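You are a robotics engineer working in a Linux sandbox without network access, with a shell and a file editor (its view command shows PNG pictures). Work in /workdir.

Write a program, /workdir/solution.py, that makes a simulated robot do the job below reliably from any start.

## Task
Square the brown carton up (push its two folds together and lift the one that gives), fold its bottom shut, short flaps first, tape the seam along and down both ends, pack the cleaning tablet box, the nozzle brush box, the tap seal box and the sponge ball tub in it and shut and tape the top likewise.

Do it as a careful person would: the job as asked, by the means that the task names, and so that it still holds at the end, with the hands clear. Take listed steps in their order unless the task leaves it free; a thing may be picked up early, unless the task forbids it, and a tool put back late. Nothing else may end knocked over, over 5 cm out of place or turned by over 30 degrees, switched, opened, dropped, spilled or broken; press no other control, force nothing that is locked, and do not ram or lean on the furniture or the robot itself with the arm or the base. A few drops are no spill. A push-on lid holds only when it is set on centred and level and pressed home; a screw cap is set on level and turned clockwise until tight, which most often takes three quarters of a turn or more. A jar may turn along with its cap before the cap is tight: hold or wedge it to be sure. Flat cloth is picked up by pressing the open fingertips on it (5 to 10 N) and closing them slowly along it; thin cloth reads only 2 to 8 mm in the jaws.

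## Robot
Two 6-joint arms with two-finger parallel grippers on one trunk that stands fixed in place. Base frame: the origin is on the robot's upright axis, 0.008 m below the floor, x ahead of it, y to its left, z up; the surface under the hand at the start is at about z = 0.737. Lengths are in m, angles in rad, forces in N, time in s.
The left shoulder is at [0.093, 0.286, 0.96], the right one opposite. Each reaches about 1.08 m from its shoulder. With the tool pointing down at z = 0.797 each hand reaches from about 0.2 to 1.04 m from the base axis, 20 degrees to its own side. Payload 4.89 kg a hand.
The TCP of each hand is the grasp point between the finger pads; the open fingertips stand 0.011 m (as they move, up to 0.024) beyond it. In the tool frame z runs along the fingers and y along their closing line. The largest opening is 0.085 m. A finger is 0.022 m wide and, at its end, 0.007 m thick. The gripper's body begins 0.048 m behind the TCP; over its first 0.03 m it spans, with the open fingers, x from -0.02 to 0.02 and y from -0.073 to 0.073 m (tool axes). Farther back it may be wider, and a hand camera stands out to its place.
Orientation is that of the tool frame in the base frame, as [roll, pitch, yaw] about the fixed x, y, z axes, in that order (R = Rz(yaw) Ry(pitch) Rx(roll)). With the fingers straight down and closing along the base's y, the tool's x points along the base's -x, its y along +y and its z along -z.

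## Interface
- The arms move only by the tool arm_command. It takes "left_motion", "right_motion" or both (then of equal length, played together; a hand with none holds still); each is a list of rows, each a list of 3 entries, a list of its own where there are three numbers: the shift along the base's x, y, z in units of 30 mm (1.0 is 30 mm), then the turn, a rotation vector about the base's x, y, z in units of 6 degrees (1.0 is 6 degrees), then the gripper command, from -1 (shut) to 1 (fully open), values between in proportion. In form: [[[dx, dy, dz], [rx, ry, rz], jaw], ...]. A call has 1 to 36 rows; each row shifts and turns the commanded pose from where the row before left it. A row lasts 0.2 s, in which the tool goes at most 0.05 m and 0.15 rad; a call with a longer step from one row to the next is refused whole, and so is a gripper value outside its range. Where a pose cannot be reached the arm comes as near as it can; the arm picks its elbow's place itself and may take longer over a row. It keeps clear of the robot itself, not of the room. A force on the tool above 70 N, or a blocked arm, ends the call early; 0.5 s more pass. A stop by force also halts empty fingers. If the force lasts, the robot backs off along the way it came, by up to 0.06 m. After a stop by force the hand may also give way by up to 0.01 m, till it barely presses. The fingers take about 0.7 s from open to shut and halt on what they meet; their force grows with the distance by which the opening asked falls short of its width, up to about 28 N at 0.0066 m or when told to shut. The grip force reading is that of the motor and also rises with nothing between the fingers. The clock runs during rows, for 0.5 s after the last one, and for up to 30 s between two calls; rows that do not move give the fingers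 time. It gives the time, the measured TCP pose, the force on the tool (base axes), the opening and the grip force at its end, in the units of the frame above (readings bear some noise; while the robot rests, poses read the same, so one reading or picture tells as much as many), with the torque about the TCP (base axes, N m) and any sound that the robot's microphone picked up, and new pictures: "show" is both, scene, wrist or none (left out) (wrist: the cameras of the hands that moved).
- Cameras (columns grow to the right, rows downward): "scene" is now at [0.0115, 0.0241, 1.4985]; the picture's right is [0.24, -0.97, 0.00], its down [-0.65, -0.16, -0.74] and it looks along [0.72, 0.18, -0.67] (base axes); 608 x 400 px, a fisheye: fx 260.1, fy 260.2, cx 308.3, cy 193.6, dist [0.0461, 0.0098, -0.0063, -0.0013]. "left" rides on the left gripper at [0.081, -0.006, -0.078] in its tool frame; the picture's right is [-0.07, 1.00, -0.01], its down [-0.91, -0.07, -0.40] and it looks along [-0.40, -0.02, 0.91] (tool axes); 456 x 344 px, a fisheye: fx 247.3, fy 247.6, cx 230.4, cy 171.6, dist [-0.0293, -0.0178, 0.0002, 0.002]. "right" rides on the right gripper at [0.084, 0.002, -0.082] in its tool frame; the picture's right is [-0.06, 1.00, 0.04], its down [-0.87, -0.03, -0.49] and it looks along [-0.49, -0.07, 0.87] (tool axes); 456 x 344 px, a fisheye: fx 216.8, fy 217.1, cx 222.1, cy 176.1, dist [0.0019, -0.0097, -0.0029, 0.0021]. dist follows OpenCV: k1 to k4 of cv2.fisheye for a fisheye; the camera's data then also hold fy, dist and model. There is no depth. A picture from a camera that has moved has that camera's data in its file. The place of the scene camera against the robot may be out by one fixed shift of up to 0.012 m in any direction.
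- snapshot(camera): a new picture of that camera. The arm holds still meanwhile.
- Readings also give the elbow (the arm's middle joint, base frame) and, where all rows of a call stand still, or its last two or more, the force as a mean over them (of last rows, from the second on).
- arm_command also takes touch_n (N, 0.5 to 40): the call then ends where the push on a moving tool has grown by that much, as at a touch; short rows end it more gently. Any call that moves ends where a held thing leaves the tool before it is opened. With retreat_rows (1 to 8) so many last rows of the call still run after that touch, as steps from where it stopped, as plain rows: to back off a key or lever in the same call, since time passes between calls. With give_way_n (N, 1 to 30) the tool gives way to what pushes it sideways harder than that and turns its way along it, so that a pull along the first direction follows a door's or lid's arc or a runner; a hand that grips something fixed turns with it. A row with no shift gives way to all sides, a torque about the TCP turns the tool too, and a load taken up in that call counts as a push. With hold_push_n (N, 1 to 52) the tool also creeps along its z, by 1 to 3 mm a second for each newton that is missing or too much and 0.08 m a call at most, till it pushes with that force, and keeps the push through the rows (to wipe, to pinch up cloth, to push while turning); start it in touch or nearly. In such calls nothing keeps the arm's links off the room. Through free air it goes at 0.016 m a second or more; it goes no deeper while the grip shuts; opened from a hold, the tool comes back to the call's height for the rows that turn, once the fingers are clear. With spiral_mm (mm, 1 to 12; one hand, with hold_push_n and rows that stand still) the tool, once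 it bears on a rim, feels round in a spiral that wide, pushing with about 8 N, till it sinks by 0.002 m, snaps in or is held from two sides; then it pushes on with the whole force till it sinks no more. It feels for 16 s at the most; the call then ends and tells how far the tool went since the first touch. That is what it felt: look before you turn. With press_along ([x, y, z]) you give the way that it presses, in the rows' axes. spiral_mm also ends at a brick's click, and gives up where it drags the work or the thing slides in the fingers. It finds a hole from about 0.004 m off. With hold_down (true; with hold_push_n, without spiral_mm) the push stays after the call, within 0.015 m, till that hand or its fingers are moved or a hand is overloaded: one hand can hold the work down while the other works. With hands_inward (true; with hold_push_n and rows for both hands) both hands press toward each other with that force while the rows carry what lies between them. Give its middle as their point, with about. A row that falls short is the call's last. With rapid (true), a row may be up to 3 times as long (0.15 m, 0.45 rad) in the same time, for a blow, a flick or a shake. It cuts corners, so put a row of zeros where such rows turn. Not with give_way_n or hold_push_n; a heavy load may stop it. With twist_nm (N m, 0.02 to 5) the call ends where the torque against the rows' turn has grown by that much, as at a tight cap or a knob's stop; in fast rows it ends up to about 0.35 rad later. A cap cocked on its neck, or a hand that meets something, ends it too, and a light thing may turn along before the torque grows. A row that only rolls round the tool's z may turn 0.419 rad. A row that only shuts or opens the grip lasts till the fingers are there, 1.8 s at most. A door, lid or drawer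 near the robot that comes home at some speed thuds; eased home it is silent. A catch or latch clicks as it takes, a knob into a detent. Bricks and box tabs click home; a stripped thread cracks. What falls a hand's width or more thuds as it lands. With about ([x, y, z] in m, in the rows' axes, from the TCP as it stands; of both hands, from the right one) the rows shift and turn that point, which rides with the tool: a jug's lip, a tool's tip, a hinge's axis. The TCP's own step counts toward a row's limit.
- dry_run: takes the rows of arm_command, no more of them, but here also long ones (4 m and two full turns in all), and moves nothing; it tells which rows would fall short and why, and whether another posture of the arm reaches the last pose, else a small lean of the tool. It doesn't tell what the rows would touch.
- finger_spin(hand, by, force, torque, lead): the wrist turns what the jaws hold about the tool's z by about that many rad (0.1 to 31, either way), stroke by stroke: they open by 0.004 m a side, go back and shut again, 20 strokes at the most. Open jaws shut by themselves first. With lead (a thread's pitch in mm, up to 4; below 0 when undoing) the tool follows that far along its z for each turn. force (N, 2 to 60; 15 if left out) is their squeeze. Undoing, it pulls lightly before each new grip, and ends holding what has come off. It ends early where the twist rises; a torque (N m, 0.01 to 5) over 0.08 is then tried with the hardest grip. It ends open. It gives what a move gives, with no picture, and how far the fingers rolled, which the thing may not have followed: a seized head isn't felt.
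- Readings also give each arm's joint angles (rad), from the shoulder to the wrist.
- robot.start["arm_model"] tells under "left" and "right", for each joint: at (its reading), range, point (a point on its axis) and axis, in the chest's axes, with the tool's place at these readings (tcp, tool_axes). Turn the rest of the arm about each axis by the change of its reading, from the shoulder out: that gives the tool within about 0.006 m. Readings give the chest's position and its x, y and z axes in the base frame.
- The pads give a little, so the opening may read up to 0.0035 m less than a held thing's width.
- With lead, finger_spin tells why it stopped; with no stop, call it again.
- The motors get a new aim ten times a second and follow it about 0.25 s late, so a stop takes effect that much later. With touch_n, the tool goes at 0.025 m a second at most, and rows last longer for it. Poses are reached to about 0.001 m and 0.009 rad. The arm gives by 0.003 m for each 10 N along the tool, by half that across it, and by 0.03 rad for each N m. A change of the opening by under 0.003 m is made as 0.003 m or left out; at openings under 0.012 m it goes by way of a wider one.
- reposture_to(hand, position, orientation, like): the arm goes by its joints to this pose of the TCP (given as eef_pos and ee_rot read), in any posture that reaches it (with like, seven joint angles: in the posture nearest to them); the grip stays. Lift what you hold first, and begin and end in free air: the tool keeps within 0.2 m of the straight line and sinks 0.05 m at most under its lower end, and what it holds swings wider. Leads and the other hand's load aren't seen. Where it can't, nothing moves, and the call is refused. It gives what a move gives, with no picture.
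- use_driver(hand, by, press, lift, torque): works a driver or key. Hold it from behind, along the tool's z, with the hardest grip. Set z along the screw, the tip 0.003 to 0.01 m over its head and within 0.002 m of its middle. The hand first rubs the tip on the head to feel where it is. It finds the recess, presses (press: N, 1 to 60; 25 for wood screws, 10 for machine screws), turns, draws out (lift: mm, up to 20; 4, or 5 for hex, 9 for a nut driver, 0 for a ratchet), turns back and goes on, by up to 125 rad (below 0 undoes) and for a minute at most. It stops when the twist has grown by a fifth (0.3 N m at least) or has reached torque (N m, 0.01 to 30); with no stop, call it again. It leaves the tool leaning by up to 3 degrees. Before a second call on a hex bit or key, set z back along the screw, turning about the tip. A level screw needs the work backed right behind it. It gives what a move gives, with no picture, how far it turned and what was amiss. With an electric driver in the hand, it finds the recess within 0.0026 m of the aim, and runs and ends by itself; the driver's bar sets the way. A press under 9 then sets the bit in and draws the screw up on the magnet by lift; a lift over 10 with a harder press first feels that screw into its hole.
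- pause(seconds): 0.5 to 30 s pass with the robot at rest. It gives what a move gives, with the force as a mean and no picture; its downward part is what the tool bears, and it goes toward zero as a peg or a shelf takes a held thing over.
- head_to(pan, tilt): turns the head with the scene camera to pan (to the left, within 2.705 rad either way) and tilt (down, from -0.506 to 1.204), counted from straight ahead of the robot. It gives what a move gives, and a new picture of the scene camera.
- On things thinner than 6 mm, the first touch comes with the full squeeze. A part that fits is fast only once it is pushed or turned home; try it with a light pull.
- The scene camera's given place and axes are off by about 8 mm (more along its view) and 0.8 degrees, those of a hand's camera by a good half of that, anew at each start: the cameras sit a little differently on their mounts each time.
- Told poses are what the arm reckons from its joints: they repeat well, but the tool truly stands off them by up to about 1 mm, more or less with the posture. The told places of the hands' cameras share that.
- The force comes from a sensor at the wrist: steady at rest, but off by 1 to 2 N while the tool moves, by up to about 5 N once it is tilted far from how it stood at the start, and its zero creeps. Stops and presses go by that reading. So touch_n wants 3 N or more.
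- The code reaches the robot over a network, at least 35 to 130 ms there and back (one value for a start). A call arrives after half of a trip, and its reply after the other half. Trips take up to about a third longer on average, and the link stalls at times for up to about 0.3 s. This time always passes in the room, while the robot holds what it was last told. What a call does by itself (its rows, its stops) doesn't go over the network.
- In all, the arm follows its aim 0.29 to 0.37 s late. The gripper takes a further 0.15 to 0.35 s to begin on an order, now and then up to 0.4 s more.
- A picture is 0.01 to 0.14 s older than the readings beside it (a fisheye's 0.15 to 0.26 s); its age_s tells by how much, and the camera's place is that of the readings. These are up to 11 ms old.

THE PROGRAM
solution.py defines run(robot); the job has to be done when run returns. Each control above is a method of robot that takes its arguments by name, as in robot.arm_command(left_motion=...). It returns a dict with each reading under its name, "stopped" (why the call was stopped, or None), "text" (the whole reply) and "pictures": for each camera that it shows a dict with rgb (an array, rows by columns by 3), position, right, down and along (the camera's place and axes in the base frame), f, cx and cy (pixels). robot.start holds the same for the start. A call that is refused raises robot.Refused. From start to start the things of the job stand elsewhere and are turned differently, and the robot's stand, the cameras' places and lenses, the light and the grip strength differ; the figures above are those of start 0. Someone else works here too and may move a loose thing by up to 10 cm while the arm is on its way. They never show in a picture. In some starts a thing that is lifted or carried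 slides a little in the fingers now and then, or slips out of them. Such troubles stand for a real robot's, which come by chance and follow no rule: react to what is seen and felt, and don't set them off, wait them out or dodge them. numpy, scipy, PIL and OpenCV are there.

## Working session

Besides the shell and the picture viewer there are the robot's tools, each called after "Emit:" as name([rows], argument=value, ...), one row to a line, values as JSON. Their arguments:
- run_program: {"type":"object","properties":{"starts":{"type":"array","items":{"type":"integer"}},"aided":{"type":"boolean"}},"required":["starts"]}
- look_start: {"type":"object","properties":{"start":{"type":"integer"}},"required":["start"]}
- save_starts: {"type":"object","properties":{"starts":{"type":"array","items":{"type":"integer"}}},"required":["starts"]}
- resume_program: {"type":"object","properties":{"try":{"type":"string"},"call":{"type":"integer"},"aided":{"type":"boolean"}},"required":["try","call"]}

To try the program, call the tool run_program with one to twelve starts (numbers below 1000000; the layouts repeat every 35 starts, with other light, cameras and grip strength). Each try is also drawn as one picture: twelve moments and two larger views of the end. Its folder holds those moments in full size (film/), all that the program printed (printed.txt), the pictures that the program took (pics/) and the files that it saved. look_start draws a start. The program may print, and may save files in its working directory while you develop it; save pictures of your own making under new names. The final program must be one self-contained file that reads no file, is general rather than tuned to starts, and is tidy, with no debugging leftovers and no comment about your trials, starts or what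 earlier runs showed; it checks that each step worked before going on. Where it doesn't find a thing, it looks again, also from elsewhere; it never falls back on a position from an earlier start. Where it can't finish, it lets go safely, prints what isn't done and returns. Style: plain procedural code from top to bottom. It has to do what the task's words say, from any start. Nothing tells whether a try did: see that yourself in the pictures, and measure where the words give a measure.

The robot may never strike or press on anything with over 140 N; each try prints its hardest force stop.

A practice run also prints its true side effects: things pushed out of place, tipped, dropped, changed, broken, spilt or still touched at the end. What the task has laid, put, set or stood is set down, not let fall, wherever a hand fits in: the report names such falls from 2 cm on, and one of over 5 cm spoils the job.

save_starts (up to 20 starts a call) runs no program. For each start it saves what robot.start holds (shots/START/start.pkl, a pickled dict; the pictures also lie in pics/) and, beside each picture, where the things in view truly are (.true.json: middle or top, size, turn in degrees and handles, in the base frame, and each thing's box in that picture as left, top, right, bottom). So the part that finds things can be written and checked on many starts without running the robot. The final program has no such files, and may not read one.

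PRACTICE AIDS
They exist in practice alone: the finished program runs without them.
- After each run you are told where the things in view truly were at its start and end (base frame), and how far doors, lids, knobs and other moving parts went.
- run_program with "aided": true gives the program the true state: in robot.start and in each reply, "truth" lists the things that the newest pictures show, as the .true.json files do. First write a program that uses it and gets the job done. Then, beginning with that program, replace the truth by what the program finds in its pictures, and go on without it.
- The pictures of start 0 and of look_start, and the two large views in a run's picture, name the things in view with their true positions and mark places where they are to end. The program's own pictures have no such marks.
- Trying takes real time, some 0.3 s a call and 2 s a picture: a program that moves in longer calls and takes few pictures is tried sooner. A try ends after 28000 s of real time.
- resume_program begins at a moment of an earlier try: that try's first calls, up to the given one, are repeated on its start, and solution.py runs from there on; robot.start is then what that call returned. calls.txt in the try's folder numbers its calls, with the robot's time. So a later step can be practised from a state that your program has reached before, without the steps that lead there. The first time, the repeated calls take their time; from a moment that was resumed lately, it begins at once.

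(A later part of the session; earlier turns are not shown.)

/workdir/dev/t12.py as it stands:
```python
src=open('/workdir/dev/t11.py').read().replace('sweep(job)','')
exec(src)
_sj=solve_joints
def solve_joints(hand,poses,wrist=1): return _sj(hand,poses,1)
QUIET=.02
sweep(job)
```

```bash
cd /workdir && cat src/f_fold.py src/g_tape.py src/i_pack.py src/z_run.py dev/aid.py
```

```text
# ---------------------------------------------------------------- folding

FOLDING = {"swap": EITHER, **{hand + part: span for hand in HANDS for part, span in (
    ("_x0", (-15, 15, 35)), ("_x1", (-15, 15, 35)), ("_y0", (-20, 0, 20)), ("_y1", (-25, 0, 25)), ("_spin", (-100, 0, 100)))}}
SET = 0.58  # The share of a bend that a crease keeps.


def walls(lid, long_top):
    """The carton's four sides as boxes, the long ones up to a height over the lid."""
    half = [vec(HALF[0], BOARD / 2, 0), vec(BOARD / 2, HALF[2], 0)]
    return [(lid @ shift(sign * middle), -size - HEIGHT * Z, size + top * Z) for sign in (1, -1)
            for middle, size, top in zip((Y * (WIDTH + BOARD) / 2, X * (LENGTH + BOARD) / 2), half, (long_top, 0))]


def folding_routes(lid, long, first, angle, swap, **leans):
    """For two opposite flaps, each hand's way down behind its flap (2 poses), round with it (7) and off it again (3).

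    The fingers sweep from the first angle to the other one. They slide toward the hinge, which presses the carton down."""
    hinge, depth = (WIDTH / 2, BOARD) if long else (LENGTH / 2, 2 * BOARD)
    way = np.sign(angle)
    angles = np.r_[first, np.linspace(first, angle, 8), 0.75 * angle, 0.45 * angle, 0.45 * angle]
    radius = np.interp(way * angles, [-25, 0, 60], [0.067, 0.063, 0.055])
    off = BOARD * (way > 0) + np.r_[np.zeros(10), 0.006, 0.006]
    heights = np.r_[0.1, (radius * cos(angles))[1:-1], 0.09] - depth
    folded = np.clip(way * angles / 90, 0, 1)
    poses = {}
    for hand, side in SIDE.items():
        out = side * np.asarray(swap)[..., None] * (Y if long else X)
        first_x, last_x, first_y, last_y, spin = (leans[hand + part] for part in ("_x0", "_x1", "_y0", "_y1", "_spin"))
        pose = fingertips_at(np.eye(4), side * (first_x + (last_x - first_x) * folded),
                             first_y + (last_y - first_y) * folded, spin + 90 - 90 * side)
        normal = cos(angles)[:, None] * out + np.outer(sin(angles), Z)
        corner = np.abs((normal[..., None, :] @ pose[..., :3, :2])[..., 0, :]) @ FINGERTIPS
        point = (hinge - radius * sin(angles))[:, None] * out + np.outer(heights, Z)
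        poses[hand] = lid @ shift(point + way * (off + corner)[..., None] * normal) @ pose
    return poses


def fold_pair(end, long, angle, seconds):
    """Bends two opposite flaps at once, so that their pushes cancel, and holds them until the creases have set."""
    lid, way = lid_frame(), np.sign(angle)
    first = way * ((way * now["folds"][flaps(end, long)]).min() - 22)
    sides = walls(lid, FLAP - BOARD if not long and now["folds"][flaps(end, True)].max() > -12 else 0)

    def rating(**settings):
        return rate(folding_routes(lid, long, first, angle, **settings), now["gap"], work=sides)

    now["gap"].update(left=0, right=0)
    with leaving_out("carton"):
        chosen = choose("fold the flaps", rating, **FOLDING)
    poses = arrive("carton", folding_routes(lid, long, first, angle, **chosen))
    if play({hand: route[:6] for hand, route in poses.items()}, speed=0.07, touch_n=22):
        play({hand: route[:1] for hand, route in poses.items()}, speed=0.07)
        raise RuntimeError("the flaps are jammed")
    play({hand: route[6:9] for hand, route in poses.items()}, speed=0.07)
    now["robot"].pause(seconds=seconds)
    play({hand: route[9:] for hand, route in poses.items()}, speed=0.07)
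    check_folds(flaps(end, long), SET * angle)


def check_folds(which, angle):
    note_folds(which, angle)
    see("carton")
    if np.abs(now["folds"][which] - angle).max() > 20:
        raise RuntimeError("a flap has not stayed folded")


def fold_bottom():
    """The long flaps only pass over short ones that lie level, so these are bent well into the carton first."""
    stand_up(BOTTOM)
    if now["folds"][flaps(BOTTOM, True)].max() < 25:
        if now["folds"][flaps(BOTTOM, False)].min() < 30:
            fold_pair(BOTTOM, False, 100, 0.5)
        fold_pair(BOTTOM, False, 154, 14)
    fold_pair(BOTTOM, True, 92, 12)


def fold_long_over_goods():
    """Over the goods the short flaps spring up, so the right hand holds both down until the left has shut a long one on them."""
    lid, first = lid_frame(), now["folds"][flaps(TOP, True)].min() - 22

    def routes(aside, lean, camera, **settings):
        side = settings["swap"]
        return (fingertips_at(lid @ shift(0, side * aside, vec(0.1, -0.022)), 0, side * lean, 90 * camera, OPEN),
                *folding_routes(lid, True, first, 93, **settings).values())

    def rating(**settings):
        astride, left, right = routes(**settings)
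        flared = lid @ shift(0, settings["swap"] * HALF[2], 0) @ turn(X, -15 * settings["swap"]), -HALF[0] * X, vec(HALF[0], 0, FLAP)
        return np.hstack([rate({"left": left[:, [*range(9), 8]], "right": astride[:, [0, *[1] * 8, 0]]},
                               {"left": 0, "right": OPEN}, work=[flared, *walls(lid, 0)]),
                          rate({"left": left[:, [8] * 9 + [9, 10, 11]], "right": right}, {"left": 0, "right": 0})])

    with leaving_out("carton"):
        chosen = choose("shut the top", rating, aside=(0.025, 0.032, 0.04), lean=(-10, 0, 25), camera=EITHER, **FOLDING)
    astride, left, right = routes(**chosen)
    now["gap"].update(left=0, right=OPEN)
    left, right = arrive("carton", {"left": left, "right": np.concatenate([astride, right])}).values()
    astride, right = right[:2], right[2:]
    if play({"right": astride}, speed=0.06, touch_n=16) or play({"left": left[:6]}, speed=0.07, touch_n=22):
        play({"left": left[:1], "right": astride[:1]}, speed=0.07)
        raise RuntimeError("the flaps are jammed")
    play({"left": left[6:9]}, speed=0.07)
    play({"right": astride[:1]}, speed=0.08)
    now["gap"]["right"] = 0
    travel("right", right[0])
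    play({"right": right[1:9]}, speed=0.07)
    now["robot"].pause(seconds=12)
    play({"left": left[9:], "right": right[9:]}, speed=0.07)
    note_folds(flaps(TOP, False), 87)
    check_folds(flaps(TOP, True), SET * 90)


def fold_top():
    stand_up(TOP)
    if now["folds"][flaps(TOP, True)].max() < 25:
        fold_pair(TOP, False, 114, 14)
        fold_long_over_goods()
    else:
        fold_pair(TOP, True, 92, 12)


# ---------------------------------------------------------------- taping

TAIL, HANDLE = 0.05, 0.0224
HEEL = 44  # With the hand tilted this far, the handle bears on the palm and the gun cannot sag in the jaws.
HOLDING = dict(ahead_x=(-0.09, -0.05, -0.02), ahead_lean=(-40, -15, 0), ahead_spin=(-35, 0, 35),
               aside_x=(-0.08, 0, 0.08), aside_lean_x=(-45, 0, 45), aside_lean_y=(0, 30, 55), aside_spin=(-60, 80, 220))


def gun_grip(tilt=HEEL, camera=1):
    return shift(-0.042 - 0.02 * sin(tilt), -0.0175, 0) @ turn(Y, -tilt) @ DOWN @ turn(Z, 90 - 90 * camera)


def roller_at(lid, x, z, pitch):
    """The gun upright over the seam, its roller's axle at x and z, its handle raised by pitch from the drawing direction."""
    return lid @ shift(x, 0, z) @ turn(Y, pitch) @ turn(X, 90) @ shift(-ROLLER)


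def strip(lid):
    """The gun's way up the first end and onto the lid, and from there along the seam and down the far end."""
    end = HALF[0]
    onto = [(end + x, z, 90) for x, z in ((0.04, -TAIL), (0.004, -TAIL), (0.004, -0.008), (0.009, 0.003), (0.005, 0.012),
                                          (-0.004, 0.009), (-0.05, 0.009))]
    along = [*[(x, 0.009, pitch) for x, pitch in ((0.02, 87), (-0.02, 77), (-0.06, 63))],
             *[(-end - x, z, 42) for x, z in ((-0.005, 0.007), (0.003, 0.007), (0.012, 0.006), (0.018, -0.003), (0.005, -0.003),
                                              (0.018, -0.003), (0.018, -0.015), (0.005, -0.015), (0.005, -TAIL))]]
    cut = [(-end - 0.006, -TAIL, 54), (-end - 0.04, -TAIL + 0.01, 60)]
    return [roller_at(lid, *np.transpose(part)) for part in (onto, along, cut)]


def holding_poses(lid, ahead_x, ahead_lean, ahead_spin, aside_x, aside_lean_x, aside_lean_y, aside_spin):
    """The free hand astride the seam ahead of the gun, and then beside the seam."""
    return (fingertips_at(lid @ shift(ahead_x, 0, -FINGERTIPS[0] * sin(ahead_lean)) @ turn(Z, ahead_spin), ahead_lean, 0, 0, 0.07),
            fingertips_at(lid @ shift(aside_x, 0.056, 0.005), aside_lean_x, aside_lean_y, aside_spin))


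def rate_taping(lid, grip, **holding):
    onto, along, cut = strip(lid)
    routes = onto[..., [0, 5, 6], :, :], np.concatenate([onto[..., 6:, :, :], along, cut], -3)
    ahead, aside = holding_poses(lid, **holding)
    return np.hstack([rate({"left": route @ grip, "right": pose}, {"left": 0.022, "right": gap},
                           {"left": (inverse(grip), GUN_BALLS[:-2])}, [shut_box(lid)])
                      for route, pose, gap in zip(routes, (shift(0, 0, vec(0.075, 0, 0)) @ ahead, aside), (0.07, 0))])


def rate_fetching(lid, gun, wrist):
    return rate({"left": gun @ gun_grip() @ WAY_IN}, {"left": 0.05}, work=[shut_box(lid, 0.065)],
                wrists={"left": wrist})


def lay_out_work():
    """Works out where the carton has to stand for both seams to be taped, and where the gun is to lie meanwhile."""
    rim = balls_for(-vec(HALF[0], HALF[2], 0), vec(HALF[0], HALF[2], 0.03), 0.012)[:, :3]

    def rate_stand(x, y, yaw, **settings):
        room = np.min([box_distance(apply(on_table(x, y, yaw), rim), *box).min(-1) for box in loose_things()], 0)
        return np.hstack([room] + [rate_taping(on_table(x, y, yaw, height + SHUT), gun_grip(), **settings) for height in (SHUT, HALF[1])])

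    def rate_rest(x, y, yaw, wrist):
        gun = on_table(x, y, yaw, GUN_HEIGHT)
        middles = apply(gun, GUN_BALLS[:, :3])
        bench = now["table"], vec(0.03, 0.15, 0), vec(0.4, 0.6, 0.1)
        room = [(box_distance(middles, *box) - GUN_BALLS[:, 3]).min(-1) + slack for box, slack in ((bench, 0.025), (furniture()[1], 0))]
        return np.hstack(room + [rate_fetching(now["stand"] @ shift(0, 0, HALF[1] + SHUT), gun, wrist)])

    with leaving_out("carton", "gun"):
        stand = choose("work on the carton", rate_stand, x=(0.11, 0.115, 0.2), y=(0.3, 0.38, 0.47),
                       yaw=(-160, -155 - heading(now["table"][:3, 0]), -80), **HOLDING)
        now["stand"] = on_table(stand["x"], stand["y"], stand["yaw"])
        rest = choose("lay the gun ready", rate_rest, x=(0.04, 0.07, 0.25), y=(0.05, 0.065, 0.1), yaw=(-35, 0, 35), wrist=EITHER)
    now["gun's rest"] = rest["x"], rest["y"], rest["yaw"]


def slide_gun(x, y, yaw):
    """Takes the gun by its handle and draws it over the table to a place."""
    way = sliding("gun", x, y, yaw)

    def route(tilt, camera):
        return way[[0, *range(7), 6]] @ shift(0, 0, 0.011 * cos(2 * tilt)) @ gun_grip(tilt, camera) @ WAY_IN[[0, *[1] * 7, 0]]

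    with leaving_out("gun"):
        chosen = choose("slide the gun", lambda side, wrist, **grip: rate_either(side, route(**grip), 0.05, wrist),
                        side=EITHER, wrist=EITHER, camera=EITHER, tilt=(0, 15, 35))
    hand = hand_on(chosen["side"])
    now["gap"][hand] = 0.05
    play({hand: arrive("gun", {hand: route(chosen["tilt"], chosen["camera"])}, chosen["wrist"])[hand][:2]}, speed=0.07)
    close_on("gun", hand, HANDLE)
    way = sliding("gun", x, y, yaw)
    poses = route(chosen["tilt"], chosen["camera"])
    play({hand: shift(0, 0, 0.001) @ poses[1:-1]}, speed=0.06, spin=0.35)
    set_gaps(**{hand: 0.05})
    play({hand: poses[-1:]}, speed=0.08)
    note_slid("gun", way)
    if not lies_near(place_of("gun"), way[-1], 0.02, 10):
        raise RuntimeError("the gun does not lie where it should")


def fetch_gun(lid):
    """The left hand takes the gun to the seam's first end. Returns its grip, as seen there."""
    rest, grip = place_of("gun"), gun_grip()
    first = strip(lid)[0][0]
    with leaving_out("carton", "gun"):
        wrist = choose("take the gun", lambda wrist: rate_fetching(lid, rest @ shift(0 * wrist, 0, 0), wrist), wrist=EITHER)["wrist"]
    make_way("right", [rest @ grip @ STAND_OFF, first @ grip], [wrist, 1])
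    take("gun", "left", grip, wrist, 0.05, HANDLE, GUN_BALLS)
    carry(first, 1)
    grip = see_gun_in_hand(grip)
    now["load"]["left"] = inverse(grip), GUN_BALLS
    return grip


def draw_tape(end, grip):
    """The right hand holds the flaps shut while the left one draws the tape up one end, along the seam and down the other."""
    lid = lid_frame()
    with leaving_out("carton"):
        holding = choose("tape the seam", lambda **holding: rate_taping(lid, grip, **holding), **HOLDING)
    now["gap"]["right"] = 0.07
    travel("right", shift(0, 0, 0.075) @ holding_poses(lid, **holding)[0])
    look_again("carton")
    ahead, aside = holding_poses(lid_frame(), **holding)
    play({"right": shift(0, 0, vec(0.075, -0.009)) @ ahead}, speed=0.05)
    note_folds(flaps(end, True), 90)
    look_again("carton")
    lid, free = lid_frame(), feel("left")
    play({"left": strip(lid)[0][:2] @ grip}, speed=0.04)
    lid = lid @ shift(-press("left", -lid[:3, 0], 6, 0.0018, free, 0.02), 0, 0)
    play({"left": strip(lid)[0][2:6] @ grip}, speed=0.04)
    grip = shift(press("left", -Z, 6, 0.0005, free, 0.012), 0, 0) @ grip
    onto, along, cut = strip(lid)
    play({"left": onto[6:] @ grip}, speed=0.05)
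    play({"right": [shift(0, 0, 0.03) @ ahead]}, speed=0.05)
    now["gap"]["right"] = 0
    travel("right", shift(0, 0, 0.03) @ aside)
    play({"right": [shift(0, 0, -0.008) @ aside]}, speed=0.05)
    play({"left": along @ grip}, speed=0.05)
    play({"left": cut @ grip}, speed=0.05, spin=0.25)
    play({"right": [shift(0, 0, 0.04) @ aside]}, speed=0.08)


def tape_seam(end):
    stand_up(end)
    if not lies_near(place_of("gun"), on_table(*now["gun's rest"], GUN_HEIGHT), 0.025, 12):
        slide_gun(*now["gun's rest"])
    grip = fetch_gun(lid_frame())
    draw_tape(end, grip)
    rest, wrist = now["held"]["origin"], now["held"]["wrist"]
    make_way("right", [rest @ grip @ STAND_OFF, aim("left")], [wrist, 1])
    put(rest, wrist)
    see("carton")
    check_tape(end)


def put_gun_back():
    """Slides the parcel clear of the table's edge and of the gun's place, and the gun back there."""
    slide_carton(on_table(0.18, max(now["gun's place"][1] + 0.33, 0.42), heading(now["stand"][:3, 0] @ now["table"][:3, :3])))
    slide_gun(*now["gun's place"])


# ---------------------------------------------------------------- packing
# The open hand only fits in along the carton's middle, so the goods go in two stacks.

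STACK_AT = {SEALS: 0.066, TUB: 0.066, TABLETS: -0.036, BRUSHES: -0.036}
BELOW = {TUB: SEALS, BRUSHES: TABLETS}


def goods_grip(name, half, spin, lean):
    spin = spin if name == TUB else 90 - 90 * spin
    return fingertips_at(turn(Z, spin) @ shift(0, 0, half[2] - 0.018), lean, 0, 0, 2 * half[1]), spin


def pack(name):
    """Sets one of the goods down on its stack in the carton. Returns False if no hand has room to take it."""
    (low, half), = now["things"][name][1]
    x, gap = STACK_AT[name], min(2 * half[1] + 0.018, OPEN)
    floor = 2 * BOARD + sum(height for packed, height in now["packed"].items() if STACK_AT[packed] == x)
    lid = lid_frame()

    def grip_and_goal(spin, lean):
        grip, spin = goods_grip(name, half, spin, lean)
        return grip, lid @ shift(x, 0, floor + half[2] - 2 * SHUT) @ turn(Z, 180 * (x > 0) - spin)

    hand, grip, goal, wrists, spare = plan_move(name, grip_and_goal, gap, lean=(4, 7, 14) if x > 0 else (-8, 0, 6),
                                                spin=(-180, 0, 180) if name == TUB else EITHER)
    if spare < 0.022:
        return False
    rise = shift(0, 0, 0.21 - floor)
    make_way(other(hand), [place_of(name) @ grip @ STAND_OFF, goal @ grip, rise @ goal @ grip], [*wrists, wrists[1]])
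    take(name, hand, grip, wrists[0], gap, 2 * half[1], balls_for(low, half, 0.015))
    carry(rise @ goal, wrists[1])
    goal = look_again("carton") @ goal
    put(goal, wrists[1], rise[2, 3])
    play({hand: [rise @ goal @ grip]}, speed=0.08)
    check_packed(name)
    return True


def slide_clear(name):
    """Draws one of the goods to where a hand can take it. Returns False if there is no room for that."""
    (low, half), = now["things"][name][1]
    x, y, yaw, height = table_place(name)
    balls = balls_for(low, half, 0.012)

    def rating(side, wrist, x, y, **leans):
        way = sliding(name, x, y, yaw)
        grips = [rate({hand: way[:, -1:] @ goods_grip(SEALS, half, spin, 4)[0] @ WAY_IN}, {hand: OPEN}).min(1, keepdims=True)
                 for hand in HANDS for spin in (1, -1)]
        return np.hstack([rate_either(side, dragging(way, height * Z, **leans), 0, wrist), room_along(way, balls), np.max(grips, 0) - 0.015])

    with leaving_out(name):
        chosen, spare = search(rating, side=EITHER, wrist=EITHER, x=(0.06, x, 0.36), y=(0.45, y, 0.75), **LEANING)
    if spare < ROOM_NEEDED:
        return False
    hand, wrist, way = hand_on(chosen.pop("side")), chosen.pop("wrist"), sliding(name, chosen.pop("x"), chosen.pop("y"), yaw)
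    drag(name, {hand: dragging(way, height * Z, **chosen)}, 7, wrist)
    note_slid(name, way)
    return True


def pack_next():
    """Packs one more of the goods, the lower ones of the stacks first if they can be had."""
    stand_up(TOP)
    if now["folds"][flaps(TOP, True)].max() > -8:
        fold_pair(TOP, True, -45, 4)
    waiting = [name for name in GOODS if name not in now["packed"]]
    due = [name for name in waiting if BELOW.get(name) not in waiting]
    for _ in range(4 if waiting else 0):
        for names in (due, waiting):
            if any(pack(name) for name in names):
                return
            if any(slide_clear(name) for name in names):
                break
    if waiting:
        raise RuntimeError("no hand has room to take the " + " or the ".join(waiting))


# ---------------------------------------------------------------- the job

def let_go():
    """After a mishap: puts down what a hand holds and takes both hands up."""
    now["aim"] = {hand: measured(hand) for hand in HANDS}
    for hand in HANDS:
        if not now["load"][hand]:
            set_gaps(**{hand: min(opening(hand) + 0.01, OPEN)})
        if measured(hand)[2, 3] < now["table"][2, 3] + 0.25:
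            play({hand: [aim(hand) @ shift(0, 0, -0.04)]}, speed=0.05)
    if now["held"] and still_held():
        put(now["held"]["origin"], now["held"]["wrist"])
    elif now["held"]:
        name = now["held"]["name"]
        release(now["held"]["origin"])
        see(name)


def steps():
    return [("finding the things", survey),
            ("laying out the work", lay_out_work),
            ("laying the tape gun ready", lambda: slide_gun(*now["gun's rest"])),
            ("squaring the carton", square_up),
            ("standing it bottom up", lambda: stand_up(BOTTOM)),
            ("folding the bottom", fold_bottom),
            ("taping the bottom", lambda: tape_seam(BOTTOM)),
            ("turning the carton over", lambda: stand_up(TOP)),
            *[("packing the goods", pack_next)] * len(GOODS),
            ("folding the top", fold_top),
            ("taping the top", lambda: tape_seam(TOP)),
            ("putting the tape gun back", put_gun_back)]

LOOKS = [0]
def record(name):
    P = {c: snap(c) for c in ('scene', 'left', 'right')}; n = now['robot'].n
    for t in TRUTH.values():
        if t['n'] > n - 3: t['n'] = n
    LOOKS[0] += 1
    dump('look%03d.pkl' % LOOKS[0], what=name, truth={k: t for k, t in TRUTH.items() if t['n'] == n}, by=' '.join(sys._getframe(i).f_code.co_name for i in (2, 3, 4)),
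         pictures={c: dict(p, rgb=cv2.imencode('.png', p['rgb'])[1]) for c, p in P.items()})
def true_carton():
    K, th = true_K(); B = K @ shift(.075 * cos(th), 0, .0035 + .075 * sin(th)); f = now.get('folds', np.zeros(9)).copy(); f[0] = th
    for i, k in enumerate('%s %s flap' % (w, e) for e in ('bottom', 'top') for w in ('left', 'right', 'front', 'back')):
        if k in TRUTH and TRUTH[k]['n'] == now['robot'].n: f[i + 1] = TRUTH[k]['now']
    return B, f
def off(a, b):
    d, r = step_between(a, b); return '(%.0f %.0f %.0f|%.0f)' % (*(d * 1000), np.degrees(np.linalg.norm(r)))
def see(name):
    record(name); old = place_of(name)
    if name == 'carton':
        f0 = now['folds'].copy(); note_carton(*true_carton())
        if np.abs(f0 - now['folds']).max() > 4: print('   folds', now['folds'].round().astype(int))
    else:
        P, b = true_things()[name]
        if name == TUB: P[:3, :3] = old[:3, :3]
        now['things'][name] = P, b
    if not lies_near(old, place_of(name), .004, 2): print('   [%d]' % now['robot'].n, name, 'off', off(old, place_of(name)))
def see_gun_in_hand(grip):
    record('held gun'); t = TRUTH['red tape gun']; c, h = apply(grip @ inverse(measured('left')), [t['centre'], t['handles'][0]])
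    a = math.degrees(math.atan2(h[2] - c[2], c[0] - h[0])); print('   in hand', c, round(a, 1))
    return inverse(shift(c[0], 0, c[2]) @ turn(Y, a)) @ grip
def check_tape(end): print('   heard', now['heard'].count('rip'), now['heard'].count('snap')); now['heard'] = ''
def check_packed(name):
    record('packed ' + name); now['packed'][name] = 2 * now['things'].pop(name)[1][0][1][2]
    print('   packed', name[:3], np.round(apply(inverse(lid_frame()), TRUTH[name]['centre']) * 1000))
def layout():
    g = TRUTH['red tape gun']['centre']; return int(min(GUNS, key=lambda k: np.linalg.norm(vec(*GUNS[k][0]) - g)))
def survey():
    s = layout(); now['table'] = table_of(s); now['things'] = true_things()
    note_carton(flat_frame(s) @ shift(.075, 0, .0061), vec(2, *[0] * 8)); now["gun's place"] = table_place('gun')[:3]
    record('start')
    c = apply(now['table'], vec(.2, .42, 0)) - vec(0, 0, 1.5)
    now['robot'].head_to(pan=math.atan2(c[1], c[0]), tilt=math.atan2(-c[2], math.hypot(*c[:2])))
    for h in HANDS * globals().get('VIEWS', 0):
        for k, b in enumerate((-35, 35)):
            b += heading(now['table'][:3, 0]) + 180
            go_and_view(h, place_of('carton')[:3, 3], (.3 + .12 * k, .33 + .12 * k, .36 + .12 * k), (b - 30, b, b + 30), (55, 65, 80)); record('survey')
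    now['things'].update(true_things())
import traceback
def run(robot):
    first = 0
    if 'STATE' in globals(): robot, x = restore(robot); first = x['step']
    else: robot = setup(robot)
    for i, (name, step) in list(enumerate(steps()))[first:globals().get('LAST', 99)]:
        now['reading'] = now['robot'].pause(seconds=.5); dump('s%d.pkl' % i, step=i); print('S%d@%d' % (i, robot.n), end=' ')
        try: step()
        except (RuntimeError, robot.Refused) as e:
            print('FAIL', name, e, [f.name + ':%d' % f.lineno for f in traceback.extract_tb(e.__traceback__)][1:]); st(); record('fail'); return
    print('DONE')
```

```bash
cd /workdir && rm -rf dev/bak && cp -r src dev/bak && cat dev/ed.py && cat dev/t11.py && diff dev/t11.py dev/t12.py; cat dev/dbg.py | head -135; cat dev/off.py; cat dev/mk.sh
```

```text
def ed(path, *pairs):
    s = open('/workdir/' + path).read()
    for a, b in zip(pairs[::2], pairs[1::2]):
        if isinstance(a, tuple):
            i = s.index(a[0]); j = s.index(a[1], i) if a[1] else len(s); s = s[:i] + b + s[j:]
        else:
            assert a in s, a
            s = s.replace(a, b)
    open('/workdir/' + path, 'w').write(s)
exec(open('/workdir/dev/fake.py').read())
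import os
QUIET=float(os.environ.get('Q',.015)); STRICT=False
def see(name): pass
def see_gun_in_hand(g): return g
def check_tape(end): pass
def check_packed(name): now['packed'][name]=2*now['things'].pop(name)[1][0][1][2]
def close_on(name,hand,width): set_gaps(**{hand:width})
def still_held(): return True
def press(*a): return .002
def survey(): pass
def job(robot,T,s):
    note_carton(flat_frame(s)@shift(.075,0,.0061),vec(2,*[0]*8)); now['packed']={}; now["gun's place"]=table_place('gun')[:3]
    for name,step in steps()[:int(os.environ.get('N',99))]: step()
sweep(job)
1,14c1,5
< exec(open('/workdir/dev/fake.py').read())
< import os
< QUIET=float(os.environ.get('Q',.015)); STRICT=False
< def see(name): pass
< def see_gun_in_hand(g): return g
< def check_tape(end): pass
< def check_packed(name): now['packed'][name]=2*now['things'].pop(name)[1][0][1][2]
< def close_on(name,hand,width): set_gaps(**{hand:width})
< def still_held(): return True
< def press(*a): return .002
< def survey(): pass
< def job(robot,T,s):
<     note_carton(flat_frame(s)@shift(.075,0,.0061),vec(2,*[0]*8)); now['packed']={}; now["gun's place"]=table_place('gun')[:3]
<     for name,step in steps()[:int(os.environ.get('N',99))]: step()
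---
> src=open('/workdir/dev/t11.py').read().replace('sweep(job)','')
> exec(src)
> _sj=solve_joints
> def solve_joints(hand,poses,wrist=1): return _sj(hand,poses,1)
> QUIET=.02

# ---------------------------------------------------------------- development helpers
import pickle, time
np.set_printoptions(precision=4, suppress=True, linewidth=200)
TRUTH = {}
LOG = []
class Spy:
    def __init__(s, r):
        s.r = r; s.start = r.start; s.Refused = r.Refused; s.n = 0; s.note(r.start)
    def note(s, o):
        for t in o.get('truth') or []:
            TRUTH[t['name'].replace('brown carton ', '')] = dict(t, n=s.n)
    def __getattr__(s, k):
        f = getattr(s.r, k)
        def g(**kw):
            o = f(**kw); s.n += 1; s.note(o)
            if o.get('stopped') and 'touch_n' not in kw: print('  [%d] STOP' % s.n, o['stopped'])
            ex = [l for l in o['text'].split('\n') if l and not l.startswith(('clock', 'left_', 'right_', 'chest', 'head', 'left joints', 'right joints', 'taken', 'stops so far', 'stopped', 'hardest'))]
            ex = [l for l in ex if set(l.replace(',', '').split()) != {'heard:', 'rip'}]
            if ex and VERBOSE: print('  [%d]' % s.n, ex)
            if k == 'pause' and kw['seconds'] > 1 and 'K' in now and 'pictures' in o: st('paused'); snap('scene'); angles()
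            return o
        return g
VERBOSE = True
def st(tag='', *hands):
    K = now.get('K', np.eye(4)); R = K[:3, :3]
    f = lambda v, n: ' '.join('%.*f' % (n, x) for x in v)
    print('[%d]' % now['robot'].n, tag, *['%s p(%s) e(%s) F(%s) w%.1f' % (h[0].upper(), f((inverse(K) @ measured(h))[:3, 3] * 1000, 0), f((measured(h)[:3, 3] - aim(h)[:3, 3]) @ R * 1000, 0), f(force(h) @ R, 1), opening(h) * 1000) for h in hands or HANDS])
def snap(*cams):
    for c in cams: o = now['robot'].snapshot(camera=c)
    return o['pictures'][c]
def angles():
    n = now['robot'].n
    print('     ', *['%s%s=%.0f' % (k[0], k.split()[1][0].upper(), t['now']) for k, t in sorted(TRUTH.items(), key=lambda kv: kv[0].split()[::-1]) if 'now' in t and t['n'] == n])
def go(h, *poses, **kw):
    return play({h: list(poses)}, **kw)
_play = play
def play(routes, *a, **kw):
    if 'table' in now:
        steps = fill_in(now['aim'], {h: routes.get(h, [aim(h)]) for h in HANDS}, 0.03, 0.1); B = {}; msg = []
        for h in HANDS:
            P = np.array(steps[h]); q, left = solve_joints(h, P, 1 if joints_of(h)[4] > 0 else -1)
            m, r = B[h] = body_balls(h, P, q, now['gap'][h], now['load'][h])
            if h not in routes: continue
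            v = dict(part=(box_distance(m, now['table'], PARTITION_LOW, PARTITION_HIGH) - r).min(), wall=(box_distance(m, *furniture()[2]) - r).min(), body=min((box_distance(m, *b) - r).min() for b in furniture()[3:]), reach=left.min(), lim=np.minimum(q - JOINT_LOW, JOINT_HIGH - q).min() / 10, sing=np.abs(q[:, 4]).min() / 10,
                     tab=(box_distance(m, now['table'], vec(0, 0, -.04), vec(.8, .84, 0)) - r)[:, r > 0.012].min() + 0.01)
            msg += ['%s %s %.3f' % (h, k, x) for k, x in v.items() if x < dict(tab=0, lim=.002, reach=.002).get(k, .012)]
        d = (np.linalg.norm(B['left'][0][:, :, None] - B['right'][0][:, None], axis=-1) - B['left'][1][:, None] - B['right'][1]).min()
        if d < 0.012: msg.append('arms %.3f' % d)
        if msg: print('  [%d] model:' % (now['robot'].n + 1), msg, sys._getframe(1).f_code.co_name, sys._getframe(1).f_lineno)
        if any(('part -' in m or 'wall -' in m or 'arms -' in m) and float(m.split()[-1]) < -.006 for m in msg): raise RuntimeError('model')
    why = _play(routes, *a, **kw)
    if 'leant' in now['reading']['text'] and STRICT: snap('scene'); raise RuntimeError('stop')
    return why
STRICT = True
def setup(robot, s=None):
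    robot = Spy(robot); begin(robot)
    if s is not None:
        t = TABLES[str(s % 35)]; now['table'] = shift(t[:3]) @ turn(Z, math.degrees(t[3]))
    return robot
def flat_frame(s):
    top, yaw = INSIDE[str(s % 35)]
    K = shift(top) @ turn(Z, yaw) @ shift(0, 0.0445, 0); K[2, 3] = now['table'][2, 3]
    return K
def tipped(point, z, xh, gap):
    return frame(vec(*point), z, xh) @ shift(0, 0, -fingertip(gap))
def lean(d, deg):
    return -Z * math.cos(math.radians(deg)) - unit(d) * math.sin(math.radians(deg))
TABLES = {'0': [0.3971, -0.1174, 0.737, -0.574], '1': [0.1795, -0.1913, 0.732, -0.7181], '2': [0.2553, -0.1841, 0.723, -0.5247], '3': [0.3803, -0.1112, 0.723, -0.5769], '4': [0.2602, -0.2275, 0.723, -0.7255], '5': [0.2716, -0.1065, 0.737, -0.1473], '6': [0.2298, -0.1985, 0.725, -0.9491], '7': [0.2277, -0.2143, 0.724, -0.8893], '8': [0.2347, -0.1251, 0.734, -0.753], '9': [0.1938, -0.213, 0.737, -0.763], '10': [0.286, -0.0743, 0.739, -0.0461], '11': [0.2152, -0.1882, 0.723, -0.9996], '12': [0.3216, -0.1723, 0.734, -0.6546], '13': [0.2105, -0.2098, 0.727, -1.0269], '14': [0.2708, -0.2571, 0.74, -0.7073], '15': [0.2171, -0.1781, 0.724, -0.8871], '16': [0.2946, -0.2062, 0.731, -0.8476], '17': [0.1966, -0.2346, 0.728, -0.9862], '18': [0.1642, -0.2398, 0.74, -0.9989], '19': [0.1874, -0.1153, 0.731, -0.728], '20': [0.2144, -0.2405, 0.725, -0.9378], '21': [0.2177, -0.1769, 0.724, -0.8218], '22': [0.2377, -0.3778, 0.728, -0.5292], '23': [0.2472, -0.2716, 0.723, -0.7588], '24': [0.2862, -0.1772, 0.732, -0.6731], '25': [0.2233, -0.2108, 0.728, -0.9422], '26': [0.3267, -0.1929, 0.736, -0.7019], '27': [0.2134, -0.2583, 0.724, -0.6861], '28': [0.2189, -0.1739, 0.732, -0.8191], '29': [0.2813, -0.0659, 0.726, -0.5448], '30': [0.2963, -0.2706, 0.733, -0.6729], '31': [0.2404, -0.2447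, 0.731, -0.73], '32': [0.2506, -0.1781, 0.735, -0.8418], '33': [0.167, -0.163, 0.723, -0.6902], '34': [0.2711, -0.2069, 0.734, -0.5443]}
INSIDE = {'0': ([0.724, 0.173, 0.816], -110.0), '1': ([0.545, 0.128, 0.81], -125.0), '2': ([0.699, 0.149, 0.802], -122.0), '3': ([0.704, 0.207, 0.801], -124.0), '4': ([0.669, 0.006, 0.801], -151.0), '5': ([0.588, 0.356, 0.816], -111.0), '6': ([0.709, -0.024, 0.803], -164.0), '7': ([0.745, -0.065, 0.802], -144.0), '8': ([0.646, 0.09, 0.813], -108.0), '9': ([0.604, 0.047, 0.816], -134.0), '10': ([0.436, 0.393, 0.817], -93.0), '11': ([0.736, -0.106, 0.801], -163.0), '12': ([0.686, 0.042, 0.812], -76.0), '13': ([0.664, -0.068, 0.806], -159.0), '14': ([0.676, 0.048, 0.818], -142.0), '15': ([0.622, 0.045, 0.803], -123.0), '16': ([0.73, 0.002, 0.81], -166.0), '17': ([0.634, -0.158, 0.807], -64.0), '18': ([0.636, -0.143, 0.818], -130.0), '19': ([0.628, 0.194, 0.809], -108.0), '20': ([0.583, -0.052, 0.804], -131.0), '21': ([0.671, 0.03, 0.802], -133.0), '22': ([0.518, -0.078, 0.807], -117.0), '23': ([0.705, -0.044, 0.801], -126.0), '24': ([0.661, 0.12, 0.811], -133.0), '25': ([0.687, -0.034, 0.807], -143.0), '26': ([0.707, 0.083, 0.815], -132.0), '27': ([0.547, -0.086, 0.802], -44.0), '28': ([0.683, 0.03, 0.81], -132.0), '29': ([0.63, 0.285, 0.805], -134.0), '30': ([0.668, 0.016, 0.812], -129.0), '31': ([0.592, -0.001, 0.81], -113.0), '32': ([0.698, 0.077, 0.814], -143.0), '33': ([0.67, 0.084, 0.801], 180.0), '34': ([0.637, 0.14, 0.813], -115.0)}
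GUNS = {'0': ([0.659, -0.168, 0.766], -2.0), '1': ([0.412, -0.263, 0.761], 18.0), '2': ([0.504, -0.163, 0.752], -22.0), '3': ([0.583, -0.136, 0.752], 18.0), '4': ([0.57, -0.328, 0.752], -7.0), '5': ([0.501, 0.025, 0.766], -57.0), '6': ([0.408, -0.291, 0.754], -56.0), '7': ([0.464, -0.308, 0.753], -54.0), '8': ([0.522, -0.249, 0.763], -69.0), '9': ([0.4, -0.286, 0.766], 9.0), '10': ([0.469, 0.046, 0.768], -31.0), '11': ([0.455, -0.377, 0.752], -33.0), '12': ([0.6, -0.266, 0.763], -25.0), '13': ([0.462, -0.371, 0.756], -25.0), '14': ([0.501, -0.317, 0.769], -1.0), '15': ([0.486, -0.338, 0.753], 4.0), '16': ([0.544, -0.27, 0.76], -67.0), '17': ([0.456, -0.294, 0.757], -93.0), '18': ([0.434, -0.408, 0.769], -47.0), '19': ([0.463, -0.197, 0.76], 33.0), '20': ([0.477, -0.411, 0.754], -35.0), '21': ([0.439, -0.276, 0.753], -41.0), '22': ([0.48, -0.425, 0.757], -30.0), '23': ([0.537, -0.362, 0.752], -51.0), '24': ([0.477, -0.25, 0.761], 11.0), '25': ([0.408, -0.338, 0.757], -54.0), '26': ([0.532, -0.207, 0.765], -34.0), '27': ([0.472, -0.358, 0.753], -50.0), '28': ([0.483, -0.264, 0.761], -17.0), '29': ([0.546, -0.096, 0.755], -16.0), '30': ([0.488, -0.347, 0.762], 20.0), '31': ([0.497, -0.314, 0.76], -41.0), '32': ([0.475, -0.269, 0.764], -6.0), '33': ([0.378, -0.204, 0.752], -5.0), '34': ([0.546, -0.235, 0.763], 17.0)}
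def true_K():
    """Carton frame (origin on the outer face of the front wall) from the newest truth."""
    n = max(t['n'] for t in TRUTH.values()); T = {k: t for k, t in TRUTH.items() if t['n'] == n and 'pivot' in t}
    th = next((t['now'] if k != 'back wall' else 180 - t['now'] for k, t in T.items() if 'wall' in k), 90)
    c, s = math.cos(math.radians(th)), math.sin(math.radians(th)); d = vec(c, 0, s); o = vec(0, 0, .0035); nr = vec(s, 0, -c)
    M = {'left wall': o - .11 * X + .075 * d - .00175 * nr, 'right wall': o + .11 * X + .075 * d + .00175 * nr, 'back wall': o + .15 * d + .00175 * Z, 'front wall': o / 2}
    a, b = [], []
    for k, t in T.items():
        w = k.split()
        if w[1] == 'wall': a.append(M[k]); b.append(t['centre'])
        else:
            sg = 1 if w[1] == 'top' else -1
            p = M[w[0] + ' wall'] + sg * Y * (.047 if w[0] in ('left', 'right') else .0507)
            ax = np.cross(sg * Y, {'left': nr, 'right': -nr, 'front': Z, 'back': -Z}[w[0]])
            a += [p, p + .1 * ax, p - .1 * ax]; b += [t['pivot'], vec(*t['pivot']) + .1 * vec(*t['axis']), vec(*t['pivot']) - .1 * vec(*t['axis'])]
    a, b = np.array(a), np.array(b)
    K = np.eye(4); K[:3, :3] = Rotation.align_vectors(b - b.mean(0), a - a.mean(0))[0].as_matrix(); K[:3, 3] = b.mean(0) - K[:3, :3] @ a.mean(0)
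    e = np.abs(apply(K, a) - b).max()
    if e > .003: print('true_K resid', e)
    return K, th
def table_of(s):
    t = TABLES[str(s % 35)]; return shift(t[:3]) @ turn(Z, math.degrees(t[3]))
_search = search; QUIET = .028
import sys
_rate_log = []
def search(rating, **ranges):
    t = time.time(); p, m = _search(rating, **ranges); now['spare'] = []
    f = sys._getframe(1)
    while f.f_code.co_name in ('choose', 'plan_move', 'plan_slide'): f = f.f_back
    what = f.f_code.co_name + ' ' + str(f.f_locals.get('name', ''))[:3]
    v = rating(**{k: np.array([[v]]) for k, v in p.items()}); LOG.append((what, m))
    if m < QUIET: print('  plan %s %.3f@%d/%d' % (what, m, v.argmin(), v.size), fmt(p) if len(p) < 11 else '', '|', ' '.join('%d%s.%s=%.3f@%d' % (i, k[0][0], k[1], v.min(), v.argmin()) for i, sp in enumerate(now['spare']) for k, v in sp.items() if m - 1e-4 < v.min() < m + .004))
    return p, m
def fmt(p): return ' '.join('%s=%.*f' % (k.replace('left_', 'l').replace('right_', 'r')[:5], 2 if abs(v) < 1 else 0, v) for k, v in p.items())
def true_things(T=None):
    out = {}
    for k, t in (T or TRUTH).items():
        if 'size' in t and 'centre' in t and k != 'brown carton':
            P = shift(t['centre']) @ turn(Z, t['yaw']); h = vec(*t['size']) / 2
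            if 'gun' in k: out['gun'] = (P, GUN_BOXES)
            else: out[k] = (P, [(-h, h)])
    out.setdefault('carton leaflet', (now['table'], [(vec(.44, .1, 0), vec(.7, .72, .27))]))
    return out
_fw = find_way
def dump(name, **extra):
    pickle.dump((dict({k: v for k, v in now.items() if k not in ('robot', 'spare')}, reading={k: v for k, v in now['reading'].items() if k != 'pictures'}), extra), open(name, 'wb'))
def find_way(hand, start, goal, boxes, margin):
    t = time.time(); c = _fw(hand, start, goal, boxes, margin)
    if c is None or time.time() - t > 3:
        r = clearance(hand, np.array([start, goal]), boxes, standing_balls(other(hand)))
        print('  way', hand, margin, c and len(c), '%.1fs' % (time.time() - t), start.round(2), goal.round(2), r.min(1).round(3), r.argmin(1))
        if c is None: dump('way.pkl', args=(hand, start, goal, boxes, margin))
    return c
def mark(name, **extra):
    now['reading'] = now['robot'].pause(seconds=.5); dump(name + '.pkl', **extra); print('MARK', name, 'clock', now['reading']['clock'])
def restore(robot):
    import base64, zlib
    robot = setup(robot); n, extra = pickle.loads(zlib.decompress(base64.b64decode(STATE))); n.pop('reading'); now.update(n); return robot, extra
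import glob
for f in sorted(glob.glob('/workdir/src/[a-z]_*.py')) + ['/workdir/dev/dbg.py']: exec(compile(open(f).read(), f, 'exec'))
import json
def load_pic(f):
    p = json.load(open(f[:-4] + '.json')); p = {k: np.array(v) if isinstance(v, list) else v for k, v in p.items()}; p['rgb'] = cv2.imread(f)[..., ::-1].copy(); return p
#!/bin/bash
# usage: mk.sh exp.py  -> solution.py from core + debug + experiment
cd /workdir; cat src/[a-z]_*.py dev/dbg.py "$@" > solution.py; python3 -m py_compile solution.py
```

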